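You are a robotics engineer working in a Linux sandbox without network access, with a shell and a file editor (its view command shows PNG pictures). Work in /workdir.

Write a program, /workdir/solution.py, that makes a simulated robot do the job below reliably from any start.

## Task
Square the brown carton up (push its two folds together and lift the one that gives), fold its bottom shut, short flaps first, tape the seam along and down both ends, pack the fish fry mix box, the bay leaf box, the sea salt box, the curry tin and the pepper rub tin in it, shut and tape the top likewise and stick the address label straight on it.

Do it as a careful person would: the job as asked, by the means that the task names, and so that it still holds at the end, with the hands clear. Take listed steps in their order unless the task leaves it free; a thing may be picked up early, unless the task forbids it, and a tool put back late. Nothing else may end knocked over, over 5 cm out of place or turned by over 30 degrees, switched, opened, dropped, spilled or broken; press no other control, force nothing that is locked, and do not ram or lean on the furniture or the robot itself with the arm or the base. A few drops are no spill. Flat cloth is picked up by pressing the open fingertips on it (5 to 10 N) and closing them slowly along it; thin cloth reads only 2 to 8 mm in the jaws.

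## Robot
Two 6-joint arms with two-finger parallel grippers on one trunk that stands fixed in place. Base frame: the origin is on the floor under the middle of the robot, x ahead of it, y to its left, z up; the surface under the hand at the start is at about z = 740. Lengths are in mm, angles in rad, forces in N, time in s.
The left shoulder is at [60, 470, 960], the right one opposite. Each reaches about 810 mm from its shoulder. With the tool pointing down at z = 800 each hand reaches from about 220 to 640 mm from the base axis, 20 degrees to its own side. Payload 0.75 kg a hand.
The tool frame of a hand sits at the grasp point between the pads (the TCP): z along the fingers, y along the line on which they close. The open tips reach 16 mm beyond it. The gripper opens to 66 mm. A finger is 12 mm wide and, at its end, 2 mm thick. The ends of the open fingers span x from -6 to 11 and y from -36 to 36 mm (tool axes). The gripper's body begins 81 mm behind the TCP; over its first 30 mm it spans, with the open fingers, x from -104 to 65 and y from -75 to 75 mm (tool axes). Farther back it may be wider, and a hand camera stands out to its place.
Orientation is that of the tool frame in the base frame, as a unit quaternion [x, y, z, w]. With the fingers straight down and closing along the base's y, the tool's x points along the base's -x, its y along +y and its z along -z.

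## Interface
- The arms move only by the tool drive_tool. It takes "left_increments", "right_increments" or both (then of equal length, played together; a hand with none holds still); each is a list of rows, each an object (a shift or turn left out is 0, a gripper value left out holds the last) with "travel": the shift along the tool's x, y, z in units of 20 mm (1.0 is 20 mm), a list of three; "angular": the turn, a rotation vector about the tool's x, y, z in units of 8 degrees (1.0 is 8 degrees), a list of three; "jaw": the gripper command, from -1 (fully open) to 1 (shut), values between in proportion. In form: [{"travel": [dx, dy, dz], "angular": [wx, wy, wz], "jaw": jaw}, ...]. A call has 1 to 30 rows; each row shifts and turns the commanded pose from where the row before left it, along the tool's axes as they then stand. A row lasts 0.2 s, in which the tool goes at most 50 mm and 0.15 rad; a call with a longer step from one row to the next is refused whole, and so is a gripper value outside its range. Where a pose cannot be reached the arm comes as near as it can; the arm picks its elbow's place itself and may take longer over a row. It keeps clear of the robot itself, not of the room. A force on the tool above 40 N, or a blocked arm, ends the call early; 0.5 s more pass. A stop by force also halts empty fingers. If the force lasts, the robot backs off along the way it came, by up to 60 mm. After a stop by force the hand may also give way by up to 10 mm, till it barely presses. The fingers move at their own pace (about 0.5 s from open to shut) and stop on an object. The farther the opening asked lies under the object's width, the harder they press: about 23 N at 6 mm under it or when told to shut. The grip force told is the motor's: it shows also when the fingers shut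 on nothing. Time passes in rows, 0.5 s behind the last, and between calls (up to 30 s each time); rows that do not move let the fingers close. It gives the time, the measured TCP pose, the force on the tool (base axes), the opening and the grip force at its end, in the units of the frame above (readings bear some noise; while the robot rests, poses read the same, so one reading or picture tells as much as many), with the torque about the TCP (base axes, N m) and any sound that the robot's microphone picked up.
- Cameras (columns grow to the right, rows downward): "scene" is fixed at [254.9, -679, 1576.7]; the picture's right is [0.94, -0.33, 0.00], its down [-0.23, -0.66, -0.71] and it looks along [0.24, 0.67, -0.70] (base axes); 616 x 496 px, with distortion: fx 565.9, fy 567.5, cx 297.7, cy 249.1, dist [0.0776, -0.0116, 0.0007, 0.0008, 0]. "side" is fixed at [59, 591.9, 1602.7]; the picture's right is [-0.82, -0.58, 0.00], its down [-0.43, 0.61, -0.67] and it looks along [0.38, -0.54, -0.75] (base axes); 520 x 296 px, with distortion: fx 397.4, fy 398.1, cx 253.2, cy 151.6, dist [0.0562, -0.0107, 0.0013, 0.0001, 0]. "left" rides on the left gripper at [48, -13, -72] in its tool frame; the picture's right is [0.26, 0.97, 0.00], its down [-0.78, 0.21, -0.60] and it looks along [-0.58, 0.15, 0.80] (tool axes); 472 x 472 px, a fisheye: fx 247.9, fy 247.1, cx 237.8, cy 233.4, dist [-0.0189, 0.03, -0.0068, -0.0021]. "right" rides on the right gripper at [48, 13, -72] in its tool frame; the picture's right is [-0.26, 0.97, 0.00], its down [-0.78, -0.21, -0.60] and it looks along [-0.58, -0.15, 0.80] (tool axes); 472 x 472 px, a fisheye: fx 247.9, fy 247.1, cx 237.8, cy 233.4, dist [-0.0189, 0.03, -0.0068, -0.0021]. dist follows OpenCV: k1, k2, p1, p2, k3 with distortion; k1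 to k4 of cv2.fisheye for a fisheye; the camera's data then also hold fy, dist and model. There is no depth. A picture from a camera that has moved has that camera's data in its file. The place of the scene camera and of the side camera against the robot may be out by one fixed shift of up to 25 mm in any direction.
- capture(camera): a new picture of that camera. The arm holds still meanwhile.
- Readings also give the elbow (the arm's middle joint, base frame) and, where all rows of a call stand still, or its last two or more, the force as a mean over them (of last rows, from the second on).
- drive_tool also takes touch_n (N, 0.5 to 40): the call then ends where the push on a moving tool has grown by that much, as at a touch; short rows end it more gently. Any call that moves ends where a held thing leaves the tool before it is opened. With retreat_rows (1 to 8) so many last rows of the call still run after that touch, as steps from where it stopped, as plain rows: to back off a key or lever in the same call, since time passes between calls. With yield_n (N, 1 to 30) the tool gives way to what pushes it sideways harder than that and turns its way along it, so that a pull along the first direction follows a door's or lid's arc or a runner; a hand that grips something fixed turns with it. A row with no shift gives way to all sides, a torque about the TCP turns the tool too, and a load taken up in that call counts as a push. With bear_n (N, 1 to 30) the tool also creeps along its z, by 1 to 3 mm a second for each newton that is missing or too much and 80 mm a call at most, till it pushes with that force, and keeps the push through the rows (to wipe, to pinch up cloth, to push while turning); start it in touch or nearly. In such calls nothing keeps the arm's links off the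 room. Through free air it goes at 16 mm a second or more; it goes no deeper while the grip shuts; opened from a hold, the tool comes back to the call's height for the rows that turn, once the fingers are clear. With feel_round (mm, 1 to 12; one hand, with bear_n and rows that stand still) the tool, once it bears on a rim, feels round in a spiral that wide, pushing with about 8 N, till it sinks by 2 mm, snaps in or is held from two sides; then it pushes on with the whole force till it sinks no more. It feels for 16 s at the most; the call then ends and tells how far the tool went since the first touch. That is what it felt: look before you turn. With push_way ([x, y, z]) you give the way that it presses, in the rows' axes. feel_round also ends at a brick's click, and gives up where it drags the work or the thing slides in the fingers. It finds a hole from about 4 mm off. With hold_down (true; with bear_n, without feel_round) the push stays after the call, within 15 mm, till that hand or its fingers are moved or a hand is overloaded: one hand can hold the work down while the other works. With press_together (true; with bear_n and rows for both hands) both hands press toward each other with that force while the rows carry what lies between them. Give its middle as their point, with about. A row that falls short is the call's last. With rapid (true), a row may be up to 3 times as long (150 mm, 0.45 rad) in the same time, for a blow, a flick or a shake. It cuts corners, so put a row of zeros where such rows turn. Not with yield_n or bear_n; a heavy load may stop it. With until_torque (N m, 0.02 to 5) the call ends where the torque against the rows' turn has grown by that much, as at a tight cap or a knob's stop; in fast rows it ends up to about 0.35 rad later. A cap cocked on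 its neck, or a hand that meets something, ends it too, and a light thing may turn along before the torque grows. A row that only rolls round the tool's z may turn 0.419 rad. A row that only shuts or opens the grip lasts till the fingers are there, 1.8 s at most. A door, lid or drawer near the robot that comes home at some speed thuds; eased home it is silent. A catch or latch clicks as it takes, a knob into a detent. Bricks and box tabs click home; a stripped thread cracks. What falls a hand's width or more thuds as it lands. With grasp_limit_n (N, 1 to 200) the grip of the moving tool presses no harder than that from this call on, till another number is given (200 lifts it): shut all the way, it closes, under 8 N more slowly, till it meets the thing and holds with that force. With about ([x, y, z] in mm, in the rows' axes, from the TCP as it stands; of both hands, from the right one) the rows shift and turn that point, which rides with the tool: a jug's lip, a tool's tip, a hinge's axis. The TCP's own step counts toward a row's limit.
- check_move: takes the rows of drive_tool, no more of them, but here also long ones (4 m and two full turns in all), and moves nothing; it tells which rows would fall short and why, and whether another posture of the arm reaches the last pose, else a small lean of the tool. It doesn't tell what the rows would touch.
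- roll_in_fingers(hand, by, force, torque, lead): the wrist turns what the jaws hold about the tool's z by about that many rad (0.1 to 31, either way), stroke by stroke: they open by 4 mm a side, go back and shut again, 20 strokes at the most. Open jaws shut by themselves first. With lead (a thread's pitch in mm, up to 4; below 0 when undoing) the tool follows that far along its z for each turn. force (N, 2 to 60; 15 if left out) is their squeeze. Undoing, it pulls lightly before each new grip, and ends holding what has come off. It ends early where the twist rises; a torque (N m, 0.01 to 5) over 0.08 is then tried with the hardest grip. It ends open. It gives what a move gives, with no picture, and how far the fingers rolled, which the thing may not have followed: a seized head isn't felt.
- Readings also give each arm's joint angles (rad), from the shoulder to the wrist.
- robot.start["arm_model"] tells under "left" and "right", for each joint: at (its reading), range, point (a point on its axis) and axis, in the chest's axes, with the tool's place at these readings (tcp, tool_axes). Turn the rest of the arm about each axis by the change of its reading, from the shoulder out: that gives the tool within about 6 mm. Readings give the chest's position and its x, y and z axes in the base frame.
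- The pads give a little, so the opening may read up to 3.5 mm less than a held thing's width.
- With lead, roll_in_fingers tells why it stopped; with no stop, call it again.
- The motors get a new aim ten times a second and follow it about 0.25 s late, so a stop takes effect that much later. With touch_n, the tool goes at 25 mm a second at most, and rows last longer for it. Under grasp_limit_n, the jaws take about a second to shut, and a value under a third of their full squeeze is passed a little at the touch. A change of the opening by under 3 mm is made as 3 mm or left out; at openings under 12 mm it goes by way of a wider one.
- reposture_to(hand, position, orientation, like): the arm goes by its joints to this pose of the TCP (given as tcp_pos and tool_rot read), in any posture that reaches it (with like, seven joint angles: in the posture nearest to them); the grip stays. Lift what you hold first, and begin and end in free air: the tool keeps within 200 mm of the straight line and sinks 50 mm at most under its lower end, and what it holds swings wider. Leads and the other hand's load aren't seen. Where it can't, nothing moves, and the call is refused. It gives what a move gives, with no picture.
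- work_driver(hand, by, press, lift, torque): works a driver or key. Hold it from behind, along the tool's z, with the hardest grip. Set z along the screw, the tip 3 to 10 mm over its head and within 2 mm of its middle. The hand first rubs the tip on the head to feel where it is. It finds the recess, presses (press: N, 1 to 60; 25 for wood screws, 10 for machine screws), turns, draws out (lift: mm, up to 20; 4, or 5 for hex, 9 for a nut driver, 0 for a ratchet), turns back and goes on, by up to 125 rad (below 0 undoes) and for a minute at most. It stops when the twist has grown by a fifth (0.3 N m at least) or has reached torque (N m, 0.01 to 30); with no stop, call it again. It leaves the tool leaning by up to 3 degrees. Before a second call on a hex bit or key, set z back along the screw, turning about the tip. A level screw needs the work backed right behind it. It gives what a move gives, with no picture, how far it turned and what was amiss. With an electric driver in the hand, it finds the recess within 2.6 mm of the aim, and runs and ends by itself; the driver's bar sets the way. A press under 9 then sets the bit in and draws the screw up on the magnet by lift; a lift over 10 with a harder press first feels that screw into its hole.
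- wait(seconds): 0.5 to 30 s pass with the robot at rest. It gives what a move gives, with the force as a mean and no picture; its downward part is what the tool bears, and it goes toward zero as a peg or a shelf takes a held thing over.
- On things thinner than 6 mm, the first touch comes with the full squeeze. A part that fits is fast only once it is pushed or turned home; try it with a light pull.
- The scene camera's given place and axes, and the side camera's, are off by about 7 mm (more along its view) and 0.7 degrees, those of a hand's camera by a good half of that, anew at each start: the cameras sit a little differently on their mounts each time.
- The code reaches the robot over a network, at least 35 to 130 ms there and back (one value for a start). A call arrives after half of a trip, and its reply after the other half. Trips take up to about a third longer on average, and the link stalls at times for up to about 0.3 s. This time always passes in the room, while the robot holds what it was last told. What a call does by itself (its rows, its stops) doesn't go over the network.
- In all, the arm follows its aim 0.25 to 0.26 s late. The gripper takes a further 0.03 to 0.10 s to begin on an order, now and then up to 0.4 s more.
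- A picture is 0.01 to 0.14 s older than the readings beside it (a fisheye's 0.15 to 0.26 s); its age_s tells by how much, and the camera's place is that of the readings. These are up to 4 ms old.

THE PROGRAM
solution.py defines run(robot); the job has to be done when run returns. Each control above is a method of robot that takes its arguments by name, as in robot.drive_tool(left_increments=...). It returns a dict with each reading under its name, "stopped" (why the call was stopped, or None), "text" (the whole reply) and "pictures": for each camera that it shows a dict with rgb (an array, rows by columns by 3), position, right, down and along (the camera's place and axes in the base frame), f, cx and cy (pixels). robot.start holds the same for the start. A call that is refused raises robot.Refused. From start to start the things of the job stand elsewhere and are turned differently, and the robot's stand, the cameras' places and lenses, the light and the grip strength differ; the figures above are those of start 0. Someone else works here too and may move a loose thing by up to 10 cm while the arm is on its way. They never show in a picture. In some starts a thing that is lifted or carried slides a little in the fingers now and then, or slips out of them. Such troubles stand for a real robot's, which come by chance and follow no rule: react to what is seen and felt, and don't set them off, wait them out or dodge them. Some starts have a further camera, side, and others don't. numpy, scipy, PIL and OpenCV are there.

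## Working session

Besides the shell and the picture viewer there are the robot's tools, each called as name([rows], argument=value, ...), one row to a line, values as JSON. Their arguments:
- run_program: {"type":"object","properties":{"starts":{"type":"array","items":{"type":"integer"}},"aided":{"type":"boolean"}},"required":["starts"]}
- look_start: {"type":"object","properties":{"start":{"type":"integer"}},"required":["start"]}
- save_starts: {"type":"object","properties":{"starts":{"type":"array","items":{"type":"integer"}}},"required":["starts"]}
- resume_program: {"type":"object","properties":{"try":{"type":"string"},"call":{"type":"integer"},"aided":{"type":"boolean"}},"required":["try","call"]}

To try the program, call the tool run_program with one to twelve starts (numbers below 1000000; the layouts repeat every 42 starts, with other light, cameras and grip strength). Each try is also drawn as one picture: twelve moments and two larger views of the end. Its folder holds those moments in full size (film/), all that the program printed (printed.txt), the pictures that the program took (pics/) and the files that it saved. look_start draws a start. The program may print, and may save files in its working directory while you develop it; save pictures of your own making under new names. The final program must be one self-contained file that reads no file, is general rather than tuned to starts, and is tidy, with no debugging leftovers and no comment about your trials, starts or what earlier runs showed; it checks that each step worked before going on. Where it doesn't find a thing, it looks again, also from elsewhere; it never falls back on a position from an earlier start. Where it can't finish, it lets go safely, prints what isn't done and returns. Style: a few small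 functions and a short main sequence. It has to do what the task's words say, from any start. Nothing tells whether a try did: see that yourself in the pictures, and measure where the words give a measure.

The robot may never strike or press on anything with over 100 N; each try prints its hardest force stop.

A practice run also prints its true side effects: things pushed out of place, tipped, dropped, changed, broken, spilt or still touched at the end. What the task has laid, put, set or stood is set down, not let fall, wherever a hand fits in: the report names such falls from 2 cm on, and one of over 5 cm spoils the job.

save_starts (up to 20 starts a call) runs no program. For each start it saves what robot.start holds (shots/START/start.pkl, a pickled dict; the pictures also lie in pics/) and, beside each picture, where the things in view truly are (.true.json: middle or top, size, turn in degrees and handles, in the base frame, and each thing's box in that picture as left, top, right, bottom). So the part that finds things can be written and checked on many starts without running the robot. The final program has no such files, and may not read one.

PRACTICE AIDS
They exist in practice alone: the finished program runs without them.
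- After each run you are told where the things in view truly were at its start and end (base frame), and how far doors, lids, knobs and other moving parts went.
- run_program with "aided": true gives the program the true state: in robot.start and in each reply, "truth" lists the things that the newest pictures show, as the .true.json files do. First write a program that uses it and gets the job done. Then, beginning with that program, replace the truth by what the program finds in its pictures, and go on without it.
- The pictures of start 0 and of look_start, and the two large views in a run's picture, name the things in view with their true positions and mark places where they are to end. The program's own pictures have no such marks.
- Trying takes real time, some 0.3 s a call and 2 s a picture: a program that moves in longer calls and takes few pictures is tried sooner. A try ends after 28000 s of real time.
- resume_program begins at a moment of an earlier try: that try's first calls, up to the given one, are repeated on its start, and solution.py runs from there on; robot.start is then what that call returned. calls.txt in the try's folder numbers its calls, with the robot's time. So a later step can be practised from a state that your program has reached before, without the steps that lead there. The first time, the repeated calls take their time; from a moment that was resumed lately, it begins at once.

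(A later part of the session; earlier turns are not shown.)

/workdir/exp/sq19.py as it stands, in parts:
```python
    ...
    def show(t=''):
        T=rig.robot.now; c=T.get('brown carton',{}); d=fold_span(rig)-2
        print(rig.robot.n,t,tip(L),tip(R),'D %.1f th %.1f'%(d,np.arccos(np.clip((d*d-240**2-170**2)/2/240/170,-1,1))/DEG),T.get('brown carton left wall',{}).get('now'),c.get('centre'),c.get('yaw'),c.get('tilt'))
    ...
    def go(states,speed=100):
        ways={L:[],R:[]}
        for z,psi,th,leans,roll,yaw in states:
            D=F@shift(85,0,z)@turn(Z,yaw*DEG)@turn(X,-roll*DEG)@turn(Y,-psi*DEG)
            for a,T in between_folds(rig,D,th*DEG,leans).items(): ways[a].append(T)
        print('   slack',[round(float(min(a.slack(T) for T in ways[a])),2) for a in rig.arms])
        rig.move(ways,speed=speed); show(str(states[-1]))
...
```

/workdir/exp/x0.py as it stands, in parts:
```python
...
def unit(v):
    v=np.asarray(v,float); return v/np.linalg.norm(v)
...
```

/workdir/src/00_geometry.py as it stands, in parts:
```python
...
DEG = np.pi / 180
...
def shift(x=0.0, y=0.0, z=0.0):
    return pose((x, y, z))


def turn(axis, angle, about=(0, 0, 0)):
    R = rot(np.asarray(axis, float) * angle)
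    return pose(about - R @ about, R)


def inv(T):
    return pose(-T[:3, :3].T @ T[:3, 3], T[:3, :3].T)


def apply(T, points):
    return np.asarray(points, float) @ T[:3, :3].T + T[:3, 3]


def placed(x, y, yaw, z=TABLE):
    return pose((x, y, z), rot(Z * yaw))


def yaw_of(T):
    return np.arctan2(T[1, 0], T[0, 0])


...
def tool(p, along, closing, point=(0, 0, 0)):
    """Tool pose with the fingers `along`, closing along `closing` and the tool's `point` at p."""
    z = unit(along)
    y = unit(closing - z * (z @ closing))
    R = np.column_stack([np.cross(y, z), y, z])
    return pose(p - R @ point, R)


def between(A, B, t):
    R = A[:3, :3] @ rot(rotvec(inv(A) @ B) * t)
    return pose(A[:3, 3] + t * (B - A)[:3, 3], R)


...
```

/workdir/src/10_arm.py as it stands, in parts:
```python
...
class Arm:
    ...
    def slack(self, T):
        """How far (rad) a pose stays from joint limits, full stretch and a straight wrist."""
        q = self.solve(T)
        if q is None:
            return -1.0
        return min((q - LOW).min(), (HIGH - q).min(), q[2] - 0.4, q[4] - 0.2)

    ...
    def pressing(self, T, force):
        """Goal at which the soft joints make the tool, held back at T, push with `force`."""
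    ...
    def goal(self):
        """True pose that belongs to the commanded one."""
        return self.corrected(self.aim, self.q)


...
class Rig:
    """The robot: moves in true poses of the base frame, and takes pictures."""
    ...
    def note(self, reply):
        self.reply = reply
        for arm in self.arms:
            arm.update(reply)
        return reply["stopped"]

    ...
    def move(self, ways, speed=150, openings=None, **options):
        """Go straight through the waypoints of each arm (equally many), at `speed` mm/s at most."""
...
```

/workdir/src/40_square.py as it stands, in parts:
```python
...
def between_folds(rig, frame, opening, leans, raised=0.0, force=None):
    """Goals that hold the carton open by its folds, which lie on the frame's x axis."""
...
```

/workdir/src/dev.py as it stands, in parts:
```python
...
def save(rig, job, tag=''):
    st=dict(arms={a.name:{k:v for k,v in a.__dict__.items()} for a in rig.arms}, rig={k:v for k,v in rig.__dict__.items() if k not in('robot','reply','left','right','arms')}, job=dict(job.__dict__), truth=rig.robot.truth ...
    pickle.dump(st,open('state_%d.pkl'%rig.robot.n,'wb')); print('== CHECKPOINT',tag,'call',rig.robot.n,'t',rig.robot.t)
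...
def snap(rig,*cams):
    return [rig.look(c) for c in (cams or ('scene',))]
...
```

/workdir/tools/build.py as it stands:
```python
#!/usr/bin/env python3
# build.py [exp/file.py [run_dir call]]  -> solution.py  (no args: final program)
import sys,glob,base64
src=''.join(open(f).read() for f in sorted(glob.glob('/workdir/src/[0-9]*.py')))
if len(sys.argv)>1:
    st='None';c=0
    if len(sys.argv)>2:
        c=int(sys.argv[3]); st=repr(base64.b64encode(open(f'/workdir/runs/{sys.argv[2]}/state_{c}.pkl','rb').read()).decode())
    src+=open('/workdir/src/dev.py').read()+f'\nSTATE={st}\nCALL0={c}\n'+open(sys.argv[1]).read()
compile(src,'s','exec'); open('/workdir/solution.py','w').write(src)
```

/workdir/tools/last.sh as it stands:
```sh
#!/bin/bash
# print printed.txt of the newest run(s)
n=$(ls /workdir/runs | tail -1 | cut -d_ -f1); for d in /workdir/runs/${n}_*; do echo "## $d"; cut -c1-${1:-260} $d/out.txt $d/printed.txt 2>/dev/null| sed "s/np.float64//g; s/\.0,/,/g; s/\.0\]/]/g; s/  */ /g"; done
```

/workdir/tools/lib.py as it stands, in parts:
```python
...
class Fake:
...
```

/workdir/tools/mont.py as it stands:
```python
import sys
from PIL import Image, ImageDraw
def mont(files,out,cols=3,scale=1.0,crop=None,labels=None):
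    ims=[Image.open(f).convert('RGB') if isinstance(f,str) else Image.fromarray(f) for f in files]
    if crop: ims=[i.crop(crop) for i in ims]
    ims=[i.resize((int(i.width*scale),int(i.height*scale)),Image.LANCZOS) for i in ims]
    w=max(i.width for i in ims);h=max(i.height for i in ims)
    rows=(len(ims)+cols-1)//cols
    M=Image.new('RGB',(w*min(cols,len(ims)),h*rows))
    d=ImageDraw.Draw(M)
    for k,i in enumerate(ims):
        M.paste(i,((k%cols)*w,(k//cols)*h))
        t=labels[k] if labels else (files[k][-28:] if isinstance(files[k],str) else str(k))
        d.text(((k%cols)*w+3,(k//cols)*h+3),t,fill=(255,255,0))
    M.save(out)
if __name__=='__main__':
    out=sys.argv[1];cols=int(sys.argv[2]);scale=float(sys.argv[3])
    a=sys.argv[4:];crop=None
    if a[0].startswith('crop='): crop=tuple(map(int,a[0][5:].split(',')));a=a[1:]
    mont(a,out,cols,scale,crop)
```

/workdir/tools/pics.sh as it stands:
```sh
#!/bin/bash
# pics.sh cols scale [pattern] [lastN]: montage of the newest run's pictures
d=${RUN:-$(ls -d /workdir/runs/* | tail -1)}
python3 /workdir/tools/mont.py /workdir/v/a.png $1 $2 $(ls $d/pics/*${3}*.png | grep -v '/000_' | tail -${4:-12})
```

```bash
cd /workdir && python3 - <<'E'
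s=open('exp/sq19.py').read()
s=s[:s.index("    def go(")].replace('y=-6','y=-2')
s+='''    def go(states,speed=100,f=None,t=''):
        ways={L:[],R:[]}
        for z,psi,th,leans,roll,e in states:
            D=F@shift(85,0,z)@turn(X,-roll*DEG)@turn(Y,-psi*DEG)
            for a,T in between_folds(rig,D,th*DEG,leans,e,f).items(): ways[a].append(T)
        rig.move(ways,speed=speed); show(t+str(states[-1][:3]))
        T=rig.robot.now; print('     mid',[apply(inv(F),T['brown carton '+n]['centre']).round() for n in('left wall','right wall') if 'brown carton '+n in T])
    go([(19,4,7,(17,22),0,0)],40); go([(42,5.6,18,(26,28),0,0)],50); save(rig,job,'crack')
    go([(85,0,28,(50,50),0,0),(135,0,38,(90,90),0,0)]+[(135+45*np.sin(r*DEG),0,38+r/3.5,(90,90),r,0) for r in (15,30,45,60,75,90)]+[(165,0,70,(90,90),90,12),(146,0,76,(90,90),90,24)],130)
    save(rig,job,'up')
    for top,low in ((90,40),(114,55),(135,70)):
        go([(146,0,top,(90,90),90,24),(141,0,top,(90,90),90,24)],60)
        if top==90: rig.note(rig.robot.wait(seconds=30)); show('held')
        for th in np.linspace(top,low,5)[1:]: go([(141,0,th,(90,90),90,24)],60,0,'  rel')
    rig.note(rig.robot.wait(seconds=10)); show(); snap(rig,'scene')
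'''
open('exp/sq21.py','w').write(s)
E
python3 tools/build.py exp/sq21.py 006_start27 39
```

```text
(no output)
```

resume_program(try="006_start27", call=39, aided=true)

```text
start 27: the program ran to its end; ended at 136 s after 31 calls; force stops 0; side effects: none; picture: runs/037_start27/film.png
truly, at the start (base frame, mm): brown carton middle [395.0, -45.0, 742.0], turned -90.0 degrees; fish fry mix box middle [375.0, 275.0, 772.0], turned 135.0 degrees; brown carton inside top [350.0, -45.0, 828.0], turned -90.0 degrees; bay leaf box middle [482.0, 306.0, 767.0], turned 135.0 degrees; sea salt box middle [483.0, 446.0, 769.0], turned 135.0 degrees; curry tin middle [412.0, 383.0, 772.0], turned 132.0 degrees; pepper rub tin middle [554.0, 368.0, 772.0], turned 132.0 degrees; address label middle [639.0, -430.0, 815.0], turned -90.0 degrees; brown carton front bottom flap middle [301.0, -45.0, 742.0], turned to 0.0 degrees (shut 90.0, open 0.0); brown carton left bottom flap middle [305.0, -10.0, 749.0], turned to 0.0 degrees (shut 90.0, open 0.0); brown carton left wall middle [395.0, -10.0, 749.0], turned to 2.0 degrees (shut 90.0, open 0.0); brown carton back bottom flap middle [301.0, -215.0, 752.0], turned to 0.0 degrees (shut 90.0, open 0.0); brown carton back wall middle [395.0, -215.0, 752.0], turned to 178.0 degrees (shut 90.0, open 0.0); seasoning board middle [445.0, 339.0, 746.0], turned 132.0 degrees; brown carton left top flap middle [485.0, -10.0, 749.0], turned to 0.0 degrees (shut 90.0, open 0.0); brown carton front top flap middle [489.0, -45.0, 742.0], turned to 0.0 degrees (shut 90.0, open 0.0)
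truly, at the end (base frame, mm): brown carton middle [318.0, -81.0, 876.0], turned -126.0 degrees; fish fry mix box middle [375.0, 275.0, 772.0], turned 135.0 degrees; brown carton inside top [389.0, -131.0, 921.0], turned -126.0 degrees; bay leaf box middle [482.0, 306.0, 767.0], turned 135.0 degrees; sea salt box middle [483.0, 446.0, 769.0], turned 135.0 degrees; curry tin middle [412.0, 383.0, 772.0], turned 132.0 degrees; pepper rub tin middle [554.0, 368.0, 772.0], turned 132.0 degrees; address label middle [639.0, -430.0, 815.0], turned -90.0 degrees; brown carton left wall middle [462.0, -29.0, 876.0], turned to 92.3 degrees (shut 90.0, open 0.0); brown carton left bottom flap middle [462.0, -29.0, 966.0], turned to 0.0 degrees (shut 90.0, open 0.0); brown carton left top flap middle [462.0, -29.0, 787.0], turned to 0.0 degrees (shut 90.0, open 0.0); brown carton right wall middle [320.0, -227.0, 876.0], turned to 92.3 degrees (shut 90.0, open 0.0); brown carton back wall middle [463.0, -176.0, 876.0], turned to 87.7 degrees (shut 90.0, open 0.0); brown carton right bottom flap middle [320.0, -227.0, 966.0], turned to -0.0 degrees (shut 90.0, open 0.0); brown carton back bottom flap middle [463.0, -176.0, 970.0], turned to -0.0 degrees (shut 90.0, open 0.0); brown carton right top flap middle [320.0, -227.0, 787.0], turned to -0.0 degrees (shut 90.0, open 0.0)
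truly, parts that move: brown carton front bottom flap turns from 90 (shut) to 0 (open) degrees: 0 at the start, 0 to 0 on the way, 0 at the end; brown carton left bottom flap turns from 90 (shut) to 0 (open) degrees: 0 at the start, 0 to 0 on the way, 0 at the end; brown carton left wall turns from 90 (shut) to 0 (open) degrees: 2 at the start, 2 to 135 on the way, 92.3 at the end; brown carton back bottom flap turns from 90 (shut) to 0 (open) degrees: 0 at the start, 0 to 0 on the way, -0 at the end; brown carton back wall turns from 90 (shut) to 0 (open) degrees: 178 at the start, 45 to 178 on the way, 87.7 at the end; brown carton left top flap turns from 90 (shut) to 0 (open) degrees: 0 at the start, 0 to 0 on the way, 0 at the end; brown carton front top flap turns from 90 (shut) to 0 (open) degrees: 0 at the start, 0 to 1.2 on the way, 0.9 at the end; brown carton back top flap turns from 90 (shut) to 0 (open) degrees: 0 at the start, 0 to 0.1 on the way, 0.1 at the end
```

```bash
cd /workdir && tools/last.sh | grep -v 'slack\|STOPPED' | awk '/mid/{if(c++>3)next}1'
```

```text
## /workdir/runs/037_start27
43 touch [-130.1 6.7 1.6] [295. 5. -0.3] D 423.1 th 0.0 2.0 [395, -45, 742] -90.0 0
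48 at [-124.6 -0.4 3.1] [293.5 -0.9 9.3] D 416.1 th 0.0 2.0 [395, -45, 742] -90.0 0
49 squeezed [-118.7 4.5 8.5] [291.8 -1.4 9.7] D 408.5 th 9.9 3.1 [400, -47, 744] -91.0 1
50 (19, 4, 7) [-117.1 6.1 4.8] [291.7 -5.6 26.8] D 407.6 th 12.7 7.9 [399, -48, 742] -92.0 0
 mid [array([-32., 9., 17.])]
51 (42, 5.6, 18) [-115.7 -1.7 15.4] [286.3 -6.5 57.1] D 402.2 th 22.7 20.9 [394, -50, 747] -91.0 3
 mid [array([-34., 3., 43.])]
== CHECKPOINT crack call 51 t 70.9
52 (146, 0, 76) [-85.2 -1.4 138.3] [252.1 1.6 144.9] D 335.4 th 71.4 74.2 [331, -69, 876] -119.0 89
 mid [array([-21., 61., 137.])]
== CHECKPOINT up call 52 t 76.5
53 (141, 0, 90) [-69.4 0.5 145.9] [236.7 1. 143.1] D 304.2 th 85.8 88.4 [323, -78, 876] -125.0 90
 mid [array([-14., 72., 136.])]
54 held [-66.9 0.8 145.1] [235.3 -0.3 143.1] D 300.3 th 87.4 90.0 [322, -80, 876] -126.0 90
55 rel(141, 0, (77.5)) [-79.5 -0.2 136.5] [248.6 -2.4 143.1] D 326.2 th 75.9 78.8 [327, -72, 876] -122.0 90
56 rel(141, 0, (65.0)) [-91.6 -0.9 136.3] [259.8 -2.2 142.6] D 349.5 th 64.1 67.4 [335, -64, 876] -117.0 90
57 rel(141, 0, (52.5)) [-100.7 -1.4 136.5] [268.9 -2.9 142.6] D 367.7 th 53.4 62.5 [339, -60, 876] -116.0 90
58 rel(141, 0, (40.0)) [-109.8 -1.1 136.9] [277.9 -2.2 143.6] D 385.7 th 40.3 62.5 [339, -60, 876] -116.0 90
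59 (141, 0, 114) [-36.4 -1.2 145. ] [204.1 0.6 143.1] D 238.5 th 111.3 114.6 [310, -102, 876] -133.0 90
60 rel(141, 0, (99.25)) [-53.5 0.4 135. ] [221.9 1.1 143.1] D 273.6 th 98.2 101.4 [315, -89, 876] -129.0 90
61 rel(141, 0, (84.5)) [-70.8 -0.3 135.7] [239.2 0.4 142.9] D 308.1 th 84.1 87.3 [322, -77, 876] -125.0 90
62 rel(141, 0, (69.75)) [-85.9 -0.3 136.8] [254.5 -1.2 143.5] D 338.5 th 69.9 75.6 [329, -68, 876] -121.0 90
63 rel(141, 0, (55.0)) [-99.6 -0.9 137.1] [267.3 -1.9 142.6] D 364.9 th 55.1 75.6 [329, -68, 876] -121.0 90
64 (141, 0, 135) [ -7.4 -0.1 144.4] [172.8 -4. 143.3] D 178.2 th 132.1 135.0 [303, -123, 876] -137.0 90
65 rel(141, 0, (118.75)) [-27.9 -0.6 133.9] [193.9 -0.6 142.4] D 219.9 th 117.9 121.1 [307, -108, 876] -134.0 90
66 rel(141, 0, (102.5)) [-49.2 -1.1 134.1] [216.3 0.4 142.1] D 263.6 th 102.0 105.1 [313, -92, 876] -130.0 90
67 rel(141, 0, (86.25)) [-69.3 -2. 134.9] [235.3 -0.5 142. ] D 302.7 th 86.4 92.3 [318, -81, 876] -126.0 90
68 rel(141, 0, (70.0)) [-85.6 -0.3 135.9] [253. 0.1 141.6] D 336.6 th 70.8 92.3 [318, -81, 876] -126.0 90
69 [-86.9 -1.3 136.2] [253.7 -0.8 141.6] D 338.6 th 69.8 92.3 [318, -81, 876] -126.0 90
== CHECKPOINT end call 70 t 136.0
```

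```bash
cd /workdir
cat exp/gun4.py exp/gun5.py; ls runs/027*/pics runs/026*/pics runs/025*/pics runs/022*/pics| grep png | tr '\n' ' '
```

```text
def gt(rig,tag,H=GUN_GRIP):
    R=rig.right; t=rig.robot.now.get('red tape gun',{}); G=R.pose@inv(H)
    print(rig.robot.n,tag,t.get('centre'),t.get('yaw'),t.get('tilt'),'exp',apply(G,(0,0,29)),'roller',apply(G,ROLLER+29*Z),'F',R.force,rig.reply['right_torque'],R.opening, [k for k in rig.robot.now if 'tape' in k and k!='red tape gun'])
def experiment(rig,job):
    L,R=rig.arms; H=GUN_GRIP
    G=true_place(rig,'red tape gun'); F=job.flat
    hold=lambda z: F@tool(np.array([-90,0,z]),(0.3,0,-1),Y,(4,0,16))
    rig.swing({L:hold(120),R:shift(z=120)@G@H})
    rig.move({R:shift(z=40)@G@H,L:hold(25)},openings={R:50})
    rig.move({R:G@H},speed=60); rig.settle({R:G@H})
    rig.grip({R:0}); gt(rig,'shut'); snap(rig,R)
    G=R.pose@inv(H); G=placed(*G[:2,3],yaw_of(G))
    for ts in((.1,.2,.3),(.4,.5,.6),(.7,.8),(.9,1)):
        rig.move({R:[gun_rolled(G,t,-30*DEG)@H for t in ts]},speed=120); gt(rig,'t%.1f'%ts[-1])
    snap(rig,'side')
    tr=np.array([-.707,.707,0])
    rig.move({R:shift(z=30)@R.goal}); gt(rig,'lift')
    rig.move({R:gun_upright(np.array([530,-420,880.]),tr,75*DEG)@H}); gt(rig,'upright'); snap(rig,R,'side')
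    rig.move({L:hold(-20)},speed=25,touch_n=8); rig.move({L:shift(z=-8)@L.goal})
    rig.move({R:gun_upright(np.array([490,-290,800.]),tr,75*DEG)@H}); gt(rig,'above'); snap(rig,L)
    save(rig,job,'above')
    rig.move({R:gun_upright(np.array([490,-290,750.]),tr,75*DEG)@H},speed=25,touch_n=8); gt(rig,'touch')
    for k in range(5):
        rig.move({R:pose(tr*25-Z*(3 if k==0 else 0))@R.goal},speed=50); gt(rig,'pull')
    snap(rig,R,'side','scene')
def gt(rig,tag,H=GUN_GRIP):
    R=rig.right; t=rig.robot.now.get('red tape gun',{}); G=R.pose@inv(H)
    print(rig.robot.n,tag,t.get('centre'),t.get('yaw'),t.get('tilt'),'exp',apply(G,(0,0,29)),'roller',apply(G,ROLLER+29*Z),'F',R.force,rig.reply['right_torque'],R.opening, [k for k in rig.robot.now if 'tape' in k and k!='red tape gun'])
def experiment(rig,job):
    print("opening at resume",rig.robot.start["right_opening"])
    if rig.robot.start["right_opening"]<10: return
    L,R=rig.arms; H=GUN_GRIP
    tr=np.array([-.707,.707,0])
    rig.move({R:gun_upright(np.array([490,-290,750.]),tr,75*DEG)@H},speed=25,touch_n=8); gt(rig,'touch')
    for k in range(3):
        rig.move({R:pose(-Z*4)@R.goal},speed=50); gt(rig,'press')
    for k in range(5):
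        rig.move({R:pose(tr*25)@R.goal},speed=50); gt(rig,'pull')
    snap(rig,'side','scene')
    rig.move({R:pose(Z*50)@R.goal},speed=50); gt(rig,'up')
    snap(rig,'side','scene')
048_side.png 056_right.png 062_right.png 068_right.png 048_side.png 057_right.png 063_side.png 066_right.png 067_side.png 072_left.png 081_right.png 082_side.png 083_scene.png 073_left.png 085_side.png 086_scene.png 088_side.png 089_scene.png 084_side.png 085_scene.png 087_side.png 088_scene.png 
```

```bash
cd /workdir && python3 tools/mont.py v/a.png 3 1.35 runs/022*/pics/056_right.png runs/025*/pics/066_right.png runs/025*/pics/072_left.png
```

```text
(no output)
```

View /workdir/v/a.png

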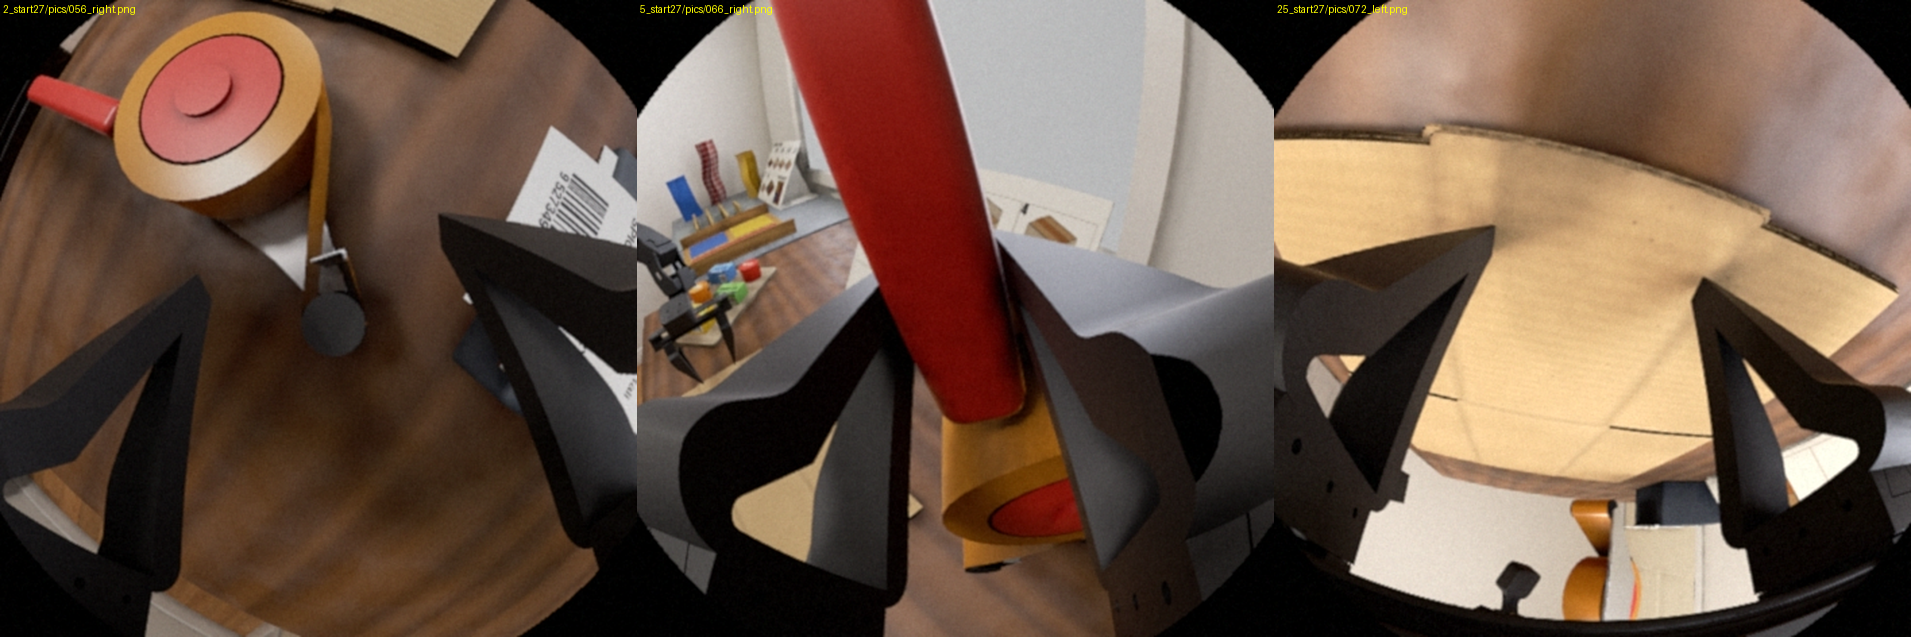

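```bash
cd /workdir && cat > src/45_flaps.py <<'E'


# ---------------------------------------------------------------- flaps
# Box frame: origin in the middle between the walls, x along the seam toward the left hand, z up.

FLAP = 85.0


def fingertips(p, outward, elevation, normal):
    """Hand, camera up, that comes from `outward` at an elevation and touches a face of that normal at p."""
    along = -outward * np.cos(elevation) - Z * np.sin(elevation)
    T = tool(p, along, np.cross(Z, -outward) * -1)
    corner = np.clip(4 - 40 * (T[:3, 0] @ normal), -3, 11)
    return T @ shift(-corner, 0, -16)


def on_short_flap(box, side, angle, radius=58.0):
    """Hand whose fingertips press a short flap in by `angle`."""
    out = side * X
    normal = out * np.cos(angle) + Z * np.sin(angle)
    p = 122 * out + 46.5 * Z + radius * (Z * np.cos(angle) - out * np.sin(angle)) + 2 * normal
    return box @ fingertips(p, out, np.interp(angle, [0, 2.4], [40, 72]) * DEG, normal)
E
cat >> src/dev.py <<'E'
def true_box(rig,up=False):
    T=rig.robot.truth; c=T['brown carton']; u=np.array([np.cos(c['yaw']*DEG),np.sin(c['yaw']*DEG),0]); th=T['brown carton left wall']['now']*DEG
    n=np.cross(Z,u)*(-1 if up else 1); p=np.array(c['centre'])+n*(2+85*np.sin(th))+u*85*np.cos(th)
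    return placed(p[0],p[1],np.arctan2(-u[1],-u[0]),p[2])
def flaps(rig,t=''):
    T=rig.robot.now; c=T.get('brown carton',{})
    ab=lambda n:''.join(w[0] for w in n.split()[2:]).upper()
    print(rig.robot.n,t,'C',c.get('centre'),c.get('yaw'),c.get('tilt'),' '.join('%s=%.0f'%(ab(n),v['now']) for n,v in sorted(T.items()) if 'now' in v and n.startswith('brown') and abs(v['now'])>=1 and ab(n) not in('BW','RW')))
E
python3 - <<'E'
exec(open('/workdir/tools/lib.py').read())
rig=Rig(Fake(27))
print(fingertips(np.zeros(3),Y,0.3,Y)[:3,:3])
for cx,cy in((395,-90),(470,-60),(380,-130),(470,-130)):
    print(cx,cy)
    for psi in(15,25,35):
        D=placed(cx,cy,(psi-90)*DEG)@shift(z=146)@turn(X,-90*DEG)
        o=[]
        for th,le in((76,(70,90+psi)),(133,(97,90+psi)),(60,(97,90+psi))):
            g=between_folds(rig,D,th*DEG,le,24); o.append([round(float(a.slack(T)),2) for a,T in g.items()])
        B=placed(cx,cy,(54.7+psi)*DEG,875.5)
        print('  ',psi,o,[[round(float(a.slack(on_short_flap(B,a.side,f*DEG))),2) for a in rig.arms] for f in(-15,45,90,135)])
E
```

```text
[[ 0.   -1.    0.  ]
 [-0.3   0.   -0.96]
 [ 0.96  0.   -0.3 ]]
395 -90
   15 [[0.72, 0.69], [0.34, 0.71], [0.51, 0.68]] [[0.6, 0.49], [0.51, 0.43], [0.34, 0.49], [0.3, 0.56]]
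   25 [[0.62, 0.63], [0.08, 0.67], [0.14, 0.61]] [[0.78, 0.71], [0.66, 0.6], [0.51, 0.6], [0.44, 0.63]]
   35 [[0.5, 0.56], [0.33, 0.64], [0.3, 0.54]] [[0.63, 0.9], [0.69, 0.77], [0.6, 0.72], [0.52, 0.71]]
470 -60
   15 [[0.59, 0.5], [0.39, 0.51], [0.55, 0.49]] [[0.27, 0.5], [-1.0, 0.51], [-1.0, 0.6], [-1.0, 0.6]]
   25 [[0.7, 0.41], [0.29, 0.47], [0.46, 0.4]] [[0.6, 0.72], [0.49, 0.68], [0.21, 0.72], [0.15, 0.75]]
   35 [[0.55, 0.33], [-0.05, 0.43], [-0.06, 0.3]] [[0.78, 0.92], [0.64, 0.86], [0.46, 0.75], [0.38, 0.69]]
380 -130
   15 [[0.7, 0.72], [0.27, 0.76], [0.45, 0.71]] [[0.56, 0.61], [0.38, 0.48], [-0.01, 0.48], [-1.0, 0.53]]
   25 [[0.54, 0.66], [-0.07, 0.72], [-0.04, 0.65]] [[0.74, 0.81], [0.59, 0.65], [0.38, 0.6], [0.3, 0.6]]
   35 [[0.43, 0.6], [0.3, 0.69], [0.47, 0.58]] [[0.57, 0.97], [0.68, 0.81], [0.51, 0.72], [0.41, 0.69]]
470 -130
   15 [[0.51, 0.5], [0.26, 0.55], [0.42, 0.49]] [[-1.0, 0.66], [-1.0, 0.58], [-1.0, 0.61], [-1.0, 0.65]]
   25 [[0.59, 0.43], [0.15, 0.51], [0.34, 0.4]] [[0.45, 0.86], [-1.0, 0.75], [-1.0, 0.73], [-1.0, 0.74]]
   35 [[0.43, 0.34], [0.15, 0.47], [0.13, 0.31]] [[0.65, 0.95], [0.38, 0.92], [-1.0, 0.86], [-1.0, 0.8]]
```

```bash
cd /workdir && cat > src/45_flaps.py <<'E'


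# ---------------------------------------------------------------- flaps
# Box frame: origin in the middle between the walls, x along the seam toward the left hand, z up.

def heading(azimuth):
    return np.array([np.cos(azimuth), np.sin(azimuth), 0.0])


def fingertips(p, outward, elevation, normal):
    """Hand, camera up, that comes from `outward` at an elevation and touches a face of that normal at p."""
    T = tool(p, -outward * np.cos(elevation) - Z * np.sin(elevation), np.cross(Z, outward))
    return T @ shift(-np.clip(4 - 40 * (T[:3, 0] @ normal), -3, 11), 0, -16)


def on_flap(hinge, out, angle, radius):
    """Point on a flap's outer face, and its normal, when it is folded in by `angle`."""
    normal = out * np.cos(angle) + Z * np.sin(angle)
    return hinge + radius * (Z * np.cos(angle) - out * np.sin(angle)) + 2 * normal, normal


def on_short_flap(box, arm, angle):
    out = arm.side * X
    p, normal = on_flap(122 * out + 46.5 * Z, out, angle, 58)
    return box @ fingertips(p, out, np.interp(angle, [0, 2.4], [40, 72]) * DEG, normal)


def on_long_flap(box, arm, angle):
    out = -arm.side * Y
    p, normal = on_flap(87 * out + 50.5 * Z, out, angle, 68)
    return box @ fingertips(p, arm.side * heading(-20 * DEG), 45 * DEG, normal)


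def on_end_walls(rig, box, height, room=0.0, force=0.0):
    """Goals for shut fingertips on the two end walls."""
    goals = {}
    for arm in rig.arms:
        normal = arm.side * box[:3, 0]
        outward = unit(normal + 2 * arm.side * Y)
        T = fingertips(apply(box, (arm.side * (124 + room), 0, height)), outward, 25 * DEG, normal)
        goals[arm] = arm.pressing(T, -force * normal)
    return goals


def path(goals):
    """From a list of goals for each arm to a list for each arm."""
    return {arm: [goal[arm] for goal in goals] for arm in goals[0]}
E
cat > exp/fl1.py <<'E'
def experiment(rig,job):
    L,R=rig.arms; B=true_box(rig); flaps(rig); print(B[:3,3],yaw_of(B)/DEG)
    rig.move({a:a.goal@shift(z=-50) for a in rig.arms},openings={L:0,R:0})
    rig.move(on_end_walls(rig,B,30,60)); rig.move(on_end_walls(rig,B,30,5),speed=80); flaps(rig,'near')
    rig.move(on_end_walls(rig,B,30,0,8),speed=30); flaps(rig,'clamped')
    B2=placed(400,-110,115*DEG,B[2,3])
    rig.move(path([on_end_walls(rig,shift(z=12)@between(B,B2,t),30,0,8) for t in np.linspace(0,1,7)]),speed=90); flaps(rig,'carried')
    rig.move(on_end_walls(rig,shift(z=-1)@B2,30,0,8),speed=30); flaps(rig,'down')
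    rig.move(on_end_walls(rig,B2,30,15),speed=40); flaps(rig,'free')
    B=true_box(rig); print(B[:3,3],yaw_of(B)/DEG); save(rig,job,'yawed')
    short=lambda f:{a:on_short_flap(B,a,f*DEG) for a in rig.arms}
    rig.move(short(-20)); 
    last=0
    for top in(90,120,135):
        rig.move(path([short(f) for f in np.arange(last,top+1,15)]),speed=80); flaps(rig,'short %d'%top)
        rig.move(path([short(f) for f in np.arange(top,44,-15)]),speed=80); flaps(rig,' rel'); last=60
    rig.move({a:shift(z=110)@a.goal for a in rig.arms}); snap(rig,'scene'); job.box=B=true_box(rig); save(rig,job,'short')
    long=lambda f:{a:on_long_flap(B,a,f*DEG) for a in rig.arms}
    rig.move({a:shift(z=45)@T for a,T in long(-15).items()}); rig.move(long(-15))
    rig.move(path([long(f) for f in np.arange(0,91,15)]),speed=80); flaps(rig,'long'); snap(rig,'scene')
    rig.move(path([long(f) for f in (75,60,45,30)]),speed=80); flaps(rig,' rel')
    rig.move({a:shift(z=50,y=a.side*60)@a.goal for a in rig.arms}); snap(rig,'scene')
E
python3 tools/build.py exp/fl1.py 037_start27 70
```

```text
(no output)
```

resume_program(try="037_start27", call=70, aided=true)

```text
start 27: the program ran to its end; ended at 169 s after 23 calls; force stops 0; side effects: none; picture: runs/038_start27/film.png
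truly, at the start (base frame, mm): brown carton middle [395.0, -45.0, 742.0], turned -90.0 degrees; fish fry mix box middle [375.0, 275.0, 772.0], turned 135.0 degrees; brown carton inside top [350.0, -45.0, 828.0], turned -90.0 degrees; bay leaf box middle [482.0, 306.0, 767.0], turned 135.0 degrees; sea salt box middle [483.0, 446.0, 769.0], turned 135.0 degrees; curry tin middle [412.0, 383.0, 772.0], turned 132.0 degrees; pepper rub tin middle [554.0, 368.0, 772.0], turned 132.0 degrees; address label middle [639.0, -430.0, 815.0], turned -90.0 degrees; brown carton front bottom flap middle [301.0, -45.0, 742.0], turned to 0.0 degrees (shut 90.0, open 0.0); brown carton left bottom flap middle [305.0, -10.0, 749.0], turned to 0.0 degrees (shut 90.0, open 0.0); brown carton left wall middle [395.0, -10.0, 749.0], turned to 2.0 degrees (shut 90.0, open 0.0); brown carton back bottom flap middle [301.0, -215.0, 752.0], turned to 0.0 degrees (shut 90.0, open 0.0); brown carton back wall middle [395.0, -215.0, 752.0], turned to 178.0 degrees (shut 90.0, open 0.0); seasoning board middle [445.0, 339.0, 746.0], turned 132.0 degrees; brown carton left top flap middle [485.0, -10.0, 749.0], turned to 0.0 degrees (shut 90.0, open 0.0); brown carton front top flap middle [489.0, -45.0, 742.0], turned to 0.0 degrees (shut 90.0, open 0.0)
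truly, at the end (base frame, mm): brown carton middle [360.0, -35.0, 876.0], turned -41.0 degrees; fish fry mix box middle [375.0, 275.0, 772.0], turned 135.0 degrees; brown carton inside top [417.0, 31.0, 921.0], turned -41.0 degrees; bay leaf box middle [482.0, 306.0, 767.0], turned 135.0 degrees; sea salt box middle [483.0, 446.0, 769.0], turned 135.0 degrees; curry tin middle [412.0, 383.0, 772.0], turned 132.0 degrees; pepper rub tin middle [554.0, 368.0, 772.0], turned 132.0 degrees; address label middle [639.0, -430.0, 815.0], turned -90.0 degrees; brown carton back bottom flap middle [532.0, -24.0, 970.0], turned to 1.4 degrees (shut 90.0, open 0.0); brown carton front bottom flap middle [361.0, -35.0, 970.0], turned to 1.4 degrees (shut 90.0, open 0.0); brown carton left bottom flap middle [355.0, 52.0, 966.0], turned to -1.3 degrees (shut 90.0, open 0.0); brown carton right bottom flap middle [538.0, -110.0, 966.0], turned to -1.1 degrees (shut 90.0, open 0.0); brown carton back wall middle [532.0, -23.0, 876.0], turned to 136.2 degrees (shut 90.0, open 0.0); brown carton left wall middle [355.0, 51.0, 876.0], turned to 43.8 degrees (shut 90.0, open 0.0); brown carton right wall middle [538.0, -109.0, 876.0], turned to 43.8 degrees (shut 90.0, open 0.0); brown carton back top flap middle [532.0, -23.0, 783.0], turned to 0.0 degrees (shut 90.0, open 0.0)
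truly, parts that move: brown carton front bottom flap turns from 90 (shut) to 0 (open) degrees: 0 at the start, 0 to 1.5 on the way, 1.4 at the end; brown carton left bottom flap turns from 90 (shut) to 0 (open) degrees: 0 at the start, -1.3 to 1.3 on the way, -1.3 at the end; brown carton left wall turns from 90 (shut) to 0 (open) degrees: 2 at the start, 2 to 135 on the way, 43.8 at the end; brown carton back bottom flap turns from 90 (shut) to 0 (open) degrees: 0 at the start, 0 to 1.7 on the way, 1.4 at the end; brown carton back wall turns from 90 (shut) to 0 (open) degrees: 178 at the start, 45 to 178 on the way, 136.2 at the end; brown carton left top flap turns from 90 (shut) to 0 (open) degrees: 0 at the start, 0 to 0 on the way, 0 at the end; brown carton front top flap turns from 90 (shut) to 0 (open) degrees: 0 at the start, -5.8 to 1.2 on the way, -0.4 at the end; brown carton back top flap turns from 90 (shut) to 0 (open) degrees: 0 at the start, -3.9 to 0.5 on the way, 0 at the end
```

```bash
cd /workdir && tools/last.sh; tools/pics.sh 3 0.8 scene 3
```

```text
## /workdir/runs/038_start27
70 C [318, -81, 876] -126.0 90 LW=92
[ 390.3 -129.3 876. ] 54.00000000000001
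73 near C [318, -81, 876] -126.0 90 LW=92
74 clamped C [337, -71, 877] -117.0 90 LW=65
75 carried C [337, -105, 876] -54.0 90 LW=54
76 down C [337, -106, 876] -53.0 90 LW=54
77 free C [337, -106, 876] -53.0 90 LW=54
[ 423.6 -103.8 876. ] 127.00000000000001
== CHECKPOINT yawed call 77 t 149.7
 [78] left hand out of reach, approached as far as the arm can: row 3 (row 3: the arm can't take that pose from this posture; short by 5.0 mm and 0.035 rad)
 [79] left hand out of reach, approached as far as the arm can: row 1 (row 1: the arm can't take that pose from this posture; short by 13.0 mm and 0.035 rad)
79 short 90 C [337, -106, 876] -53.0 90 LW=54
 [80] left hand out of reach, approached as far as the arm can: row 1 (row 1: the arm can't take that pose from this posture; short by 12.0 mm and 0.052 rad)
80 rel C [337, -106, 876] -53.0 90 LW=54
 [81] left hand out of reach, approached as far as the arm can: row 1 (row 1: the arm can't take that pose from this posture; short by 13.0 mm and 0.052 rad)
81 short 120 C [337, -105, 876] -53.0 90 LW=58
 [82] left hand out of reach, approached as far as the arm can: row 1 (row 1: the arm can't take that pose from this posture; short by 13.0 mm and 0.07 rad)
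82 rel C [338, -105, 876] -52.0 90 LW=60
 [83] left hand out of reach, approached as far as the arm can: row 1 (row 1: the arm can't take that pose from this posture; short by 12.0 mm and 0.052 rad)
83 short 135 C [344, -105, 876] -49.0 90 LW=60
 [84] left hand out of reach, approached as far as the arm can: row 1 (row 1: the arm can't take that pose from this posture; short by 12.0 mm and 0.07 rad)
84 rel C [348, -105, 876] -47.0 90 LW=60 RBF=1
== CHECKPOINT short call 86 t 158.8
89 long C [354, -46, 876] -32.0 90 BBF=1 BTF=-4 LW=7
91 rel C [348, -54, 877] -39.0 84 BBF=2 BTF=-1 FBF=2 LBF=-1 LW=28 RBF=-1
== CHECKPOINT end call 93 t 168.9
```

View /workdir/v/a.png

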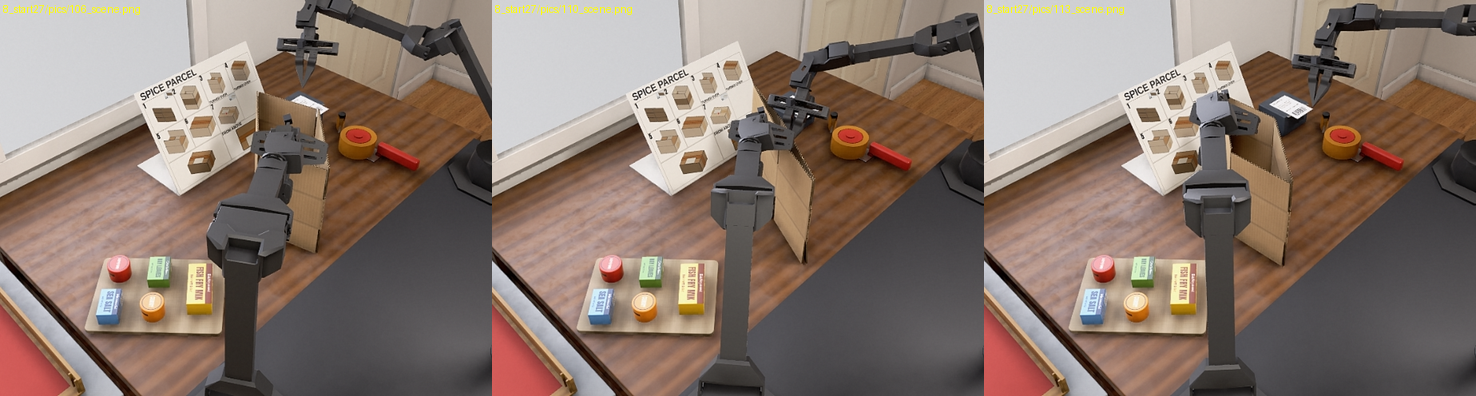

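```bash
cd /workdir && cat >> src/dev.py <<'E'
def track(rig,box,fn,goals,t='',**kw):
    w=path(goals); print('    slack',[round(float(min(a.slack(T) for T in w[a])),2) for a in w],end=' ')
    rig.move(w,**kw); flaps(rig,t)
E
cat > exp/fl2.py <<'E'
def experiment(rig,job):
    L,R=rig.arms; F=job.flat; m0=apply(F,(85,-2,0))
    def st(t,z,th,f=None):
        c=m0+t*(np.array([400,-110,740])-m0); psi=40*t
        return between_folds(rig,placed(c[0],c[1],(psi-90)*DEG)@shift(z=z)@turn(X,-90*DEG),th*DEG,(90-18*t,90+24*t),24,f)
    go=lambda g,t,**k:track(rig,0,0,g,t,**k)
    go([st(t,148,76+24*t) for t in np.linspace(.125,1,8)],'yawed',speed=80)
    go([st(1,139,100)],'down',speed=40); go([st(1,139,th,0) for th in(80,45)],'free',speed=50)
    B=true_box(rig); print(B[:3,3],yaw_of(B)/DEG); 
    rig.move({a:shift(z=40)@a.goal@shift(z=-40) for a in rig.arms},openings={L:30,R:30}); save(rig,job,'yawed')
    short=lambda f:{a:on_short_flap(B,a,f*DEG) for a in rig.arms}
    go([short(-30)],'at')
    for fs in((0,15,30),(45,60),(75,90),(75,60,45),(60,75,90,105,120),(105,90,75,60),(75,90,105,120,135),(120,105,90,75,60)):
        go([short(f) for f in fs],'short %d'%fs[-1],speed=70)
        if fs[-1]==90: snap(rig,'side')
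    rig.move({a:shift(z=110)@a.goal for a in rig.arms}); snap(rig,'side'); job.box=B=true_box(rig); save(rig,job,'short')
E
python3 tools/build.py exp/fl2.py 037_start27 52
```

```text
(no output)
```

resume_program(try="037_start27", call=52, aided=true)

```text
start 27: the program ran to its end; ended at 105 s after 16 calls; force stops 0; side effects: none; picture: runs/039_start27/film.png
truly, at the start (base frame, mm): brown carton middle [395.0, -45.0, 742.0], turned -90.0 degrees; fish fry mix box middle [375.0, 275.0, 772.0], turned 135.0 degrees; brown carton inside top [350.0, -45.0, 828.0], turned -90.0 degrees; bay leaf box middle [482.0, 306.0, 767.0], turned 135.0 degrees; sea salt box middle [483.0, 446.0, 769.0], turned 135.0 degrees; curry tin middle [412.0, 383.0, 772.0], turned 132.0 degrees; pepper rub tin middle [554.0, 368.0, 772.0], turned 132.0 degrees; address label middle [639.0, -430.0, 815.0], turned -90.0 degrees; brown carton front bottom flap middle [301.0, -45.0, 742.0], turned to 0.0 degrees (shut 90.0, open 0.0); brown carton left bottom flap middle [305.0, -10.0, 749.0], turned to 0.0 degrees (shut 90.0, open 0.0); brown carton left wall middle [395.0, -10.0, 749.0], turned to 2.0 degrees (shut 90.0, open 0.0); brown carton back bottom flap middle [301.0, -215.0, 752.0], turned to 0.0 degrees (shut 90.0, open 0.0); brown carton back wall middle [395.0, -215.0, 752.0], turned to 178.0 degrees (shut 90.0, open 0.0); seasoning board middle [445.0, 339.0, 746.0], turned 132.0 degrees; brown carton left top flap middle [485.0, -10.0, 749.0], turned to 0.0 degrees (shut 90.0, open 0.0); brown carton front top flap middle [489.0, -45.0, 742.0], turned to 0.0 degrees (shut 90.0, open 0.0)
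truly, at the end (base frame, mm): brown carton middle [317.0, -129.0, 876.0], turned -74.0 degrees; fish fry mix box middle [375.0, 275.0, 772.0], turned 135.0 degrees; brown carton inside top [400.0, -106.0, 921.0], turned -74.0 degrees; bay leaf box middle [482.0, 306.0, 767.0], turned 135.0 degrees; sea salt box middle [483.0, 446.0, 769.0], turned 135.0 degrees; curry tin middle [412.0, 383.0, 772.0], turned 132.0 degrees; pepper rub tin middle [554.0, 368.0, 772.0], turned 132.0 degrees; address label middle [639.0, -430.0, 815.0], turned -90.0 degrees; brown carton right bottom flap middle [425.0, -188.0, 941.0], turned to 65.3 degrees (shut 90.0, open 0.0); brown carton left bottom flap middle [378.0, -33.0, 924.0], turned to 88.9 degrees (shut 90.0, open 0.0); brown carton front bottom flap middle [316.0, -130.0, 970.0], turned to -1.4 degrees (shut 90.0, open 0.0); brown carton back bottom flap middle [486.0, -88.0, 970.0], turned to -1.4 degrees (shut 90.0, open 0.0); brown carton right wall middle [434.0, -226.0, 876.0], turned to 87.7 degrees (shut 90.0, open 0.0); brown carton left wall middle [368.0, 9.0, 876.0], turned to 87.7 degrees (shut 90.0, open 0.0); brown carton back wall middle [485.0, -88.0, 876.0], turned to 92.3 degrees (shut 90.0, open 0.0); brown carton right top flap middle [434.0, -226.0, 787.0], turned to -0.0 degrees (shut 90.0, open 0.0)
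truly, parts that move: brown carton front bottom flap turns from 90 (shut) to 0 (open) degrees: 0 at the start, -4.2 to 0 on the way, -1.4 at the end; brown carton left bottom flap turns from 90 (shut) to 0 (open) degrees: 0 at the start, 0 to 124.4 on the way, 88.9 at the end; brown carton left wall turns from 90 (shut) to 0 (open) degrees: 2 at the start, 2 to 100.7 on the way, 87.7 at the end; brown carton back bottom flap turns from 90 (shut) to 0 (open) degrees: 0 at the start, -4.2 to 0 on the way, -1.4 at the end; brown carton back wall turns from 90 (shut) to 0 (open) degrees: 178 at the start, 79.3 to 178 on the way, 92.3 at the end; brown carton left top flap turns from 90 (shut) to 0 (open) degrees: 0 at the start, 0 to 0 on the way, 0 at the end; brown carton front top flap turns from 90 (shut) to 0 (open) degrees: 0 at the start, 0 to 1 on the way, 0.9 at the end; brown carton back top flap turns from 90 (shut) to 0 (open) degrees: 0 at the start, -0.1 to 3.1 on the way, 1 at the end
```

```bash
cd /workdir && tools/last.sh; tools/pics.sh 2 1.2 side 2
```

```text
## /workdir/runs/039_start27
 slack [0.36, 0.41] 53 yawed C [316, -129, 876] -90.0 90 FTF=1 LW=100
 slack [0.35, 0.39] 54 down C [318, -130, 876] -90.0 90 FTF=1 LW=101
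 slack [0.28, 0.28] 55 free C [316, -94, 876] -77.0 90 FTF=1 LW=66
[ 401.3 -110.4 876. ] 103.0
== CHECKPOINT yawed call 56 t 84.8
 slack [0.31, 0.82] 57 at C [316, -94, 876] -77.0 90 FTF=1 LW=66
 slack [0.31, 0.85] 58 short 30 C [321, -112, 876] -76.0 90 BBF=-4 BTF=3 FBF=-4 LBF=19 LW=71
 slack [0.5, 0.95] 59 short 60 C [321, -128, 876] -76.0 90 BBF=-2 BTF=1 FBF=-2 FTF=1 LBF=56 LW=86
 slack [0.41, 0.91] 60 short 90 C [322, -130, 876] -76.0 90 BBF=-2 BTF=1 FBF=-2 LBF=82 LW=88
 slack [0.46, 0.93] 62 short 45 C [318, -129, 876] -74.0 90 BBF=-1 FBF=-2 LBF=56 LW=86 RBF=48
 slack [0.36, 0.86] 63 short 120 C [321, -131, 876] -74.0 90 BBF=-2 FBF=-2 LBF=112 LW=88 RBF=113
 slack [0.38, 0.89] 64 short 60 C [317, -131, 876] -74.0 90 BBF=-1 FBF=-1 LBF=75 LW=87 RBF=67
 slack [0.35, 0.85] 65 short 135 C [317, -130, 876] -74.0 90 BBF=-1 LBF=124 LW=88 RBF=125
 slack [0.36, 0.86] 66 short 60 C [317, -129, 876] -74.0 90 BBF=-1 FBF=-1 LBF=89 LW=88 RBF=66
== CHECKPOINT short call 68 t 105.0
== CHECKPOINT end call 68 t 105.0
```

View /workdir/v/a.png

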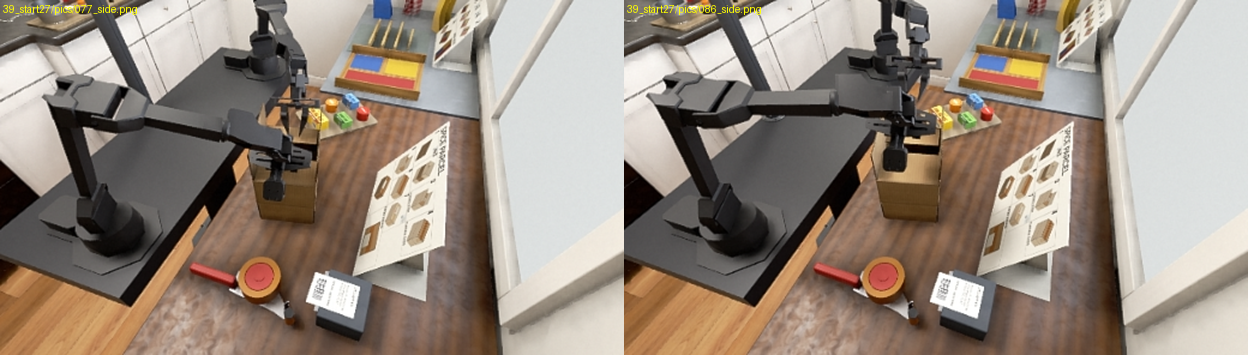

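```bash
cd /workdir
cat > exp/fl3.py <<'E'
def experiment(rig,job):
    L,R=rig.arms; B=job.box
    go=lambda g,t,**k:(track(rig,0,0,g,t,**k),print('      ',L.force,R.force,[apply(inv(B)@a.pose,(4,0,16)).round() for a in rig.arms]))
    long=lambda f:{a:on_long_flap(B,a,f*DEG) for a in rig.arms}
    rig.move({a:shift(z=45)@T for a,T in long(-15).items()},openings={L:0,R:0}); go([long(-15)],'at')
    for fs in((0,10),(20,),(30,),(45,),(60,),(75,90),(95,),(75,60,45,30)):
        go([long(f) for f in fs],'long %d'%fs[-1],speed=60)
        if fs[-1] in(90,): snap(rig,'side')
    rig.move({a:shift(z=50,y=a.side*60)@a.goal for a in rig.arms}); snap(rig,'side'); flaps(rig)
E
python3 tools/build.py exp/fl3.py 039_start27 68
```

```text
(no output)
```

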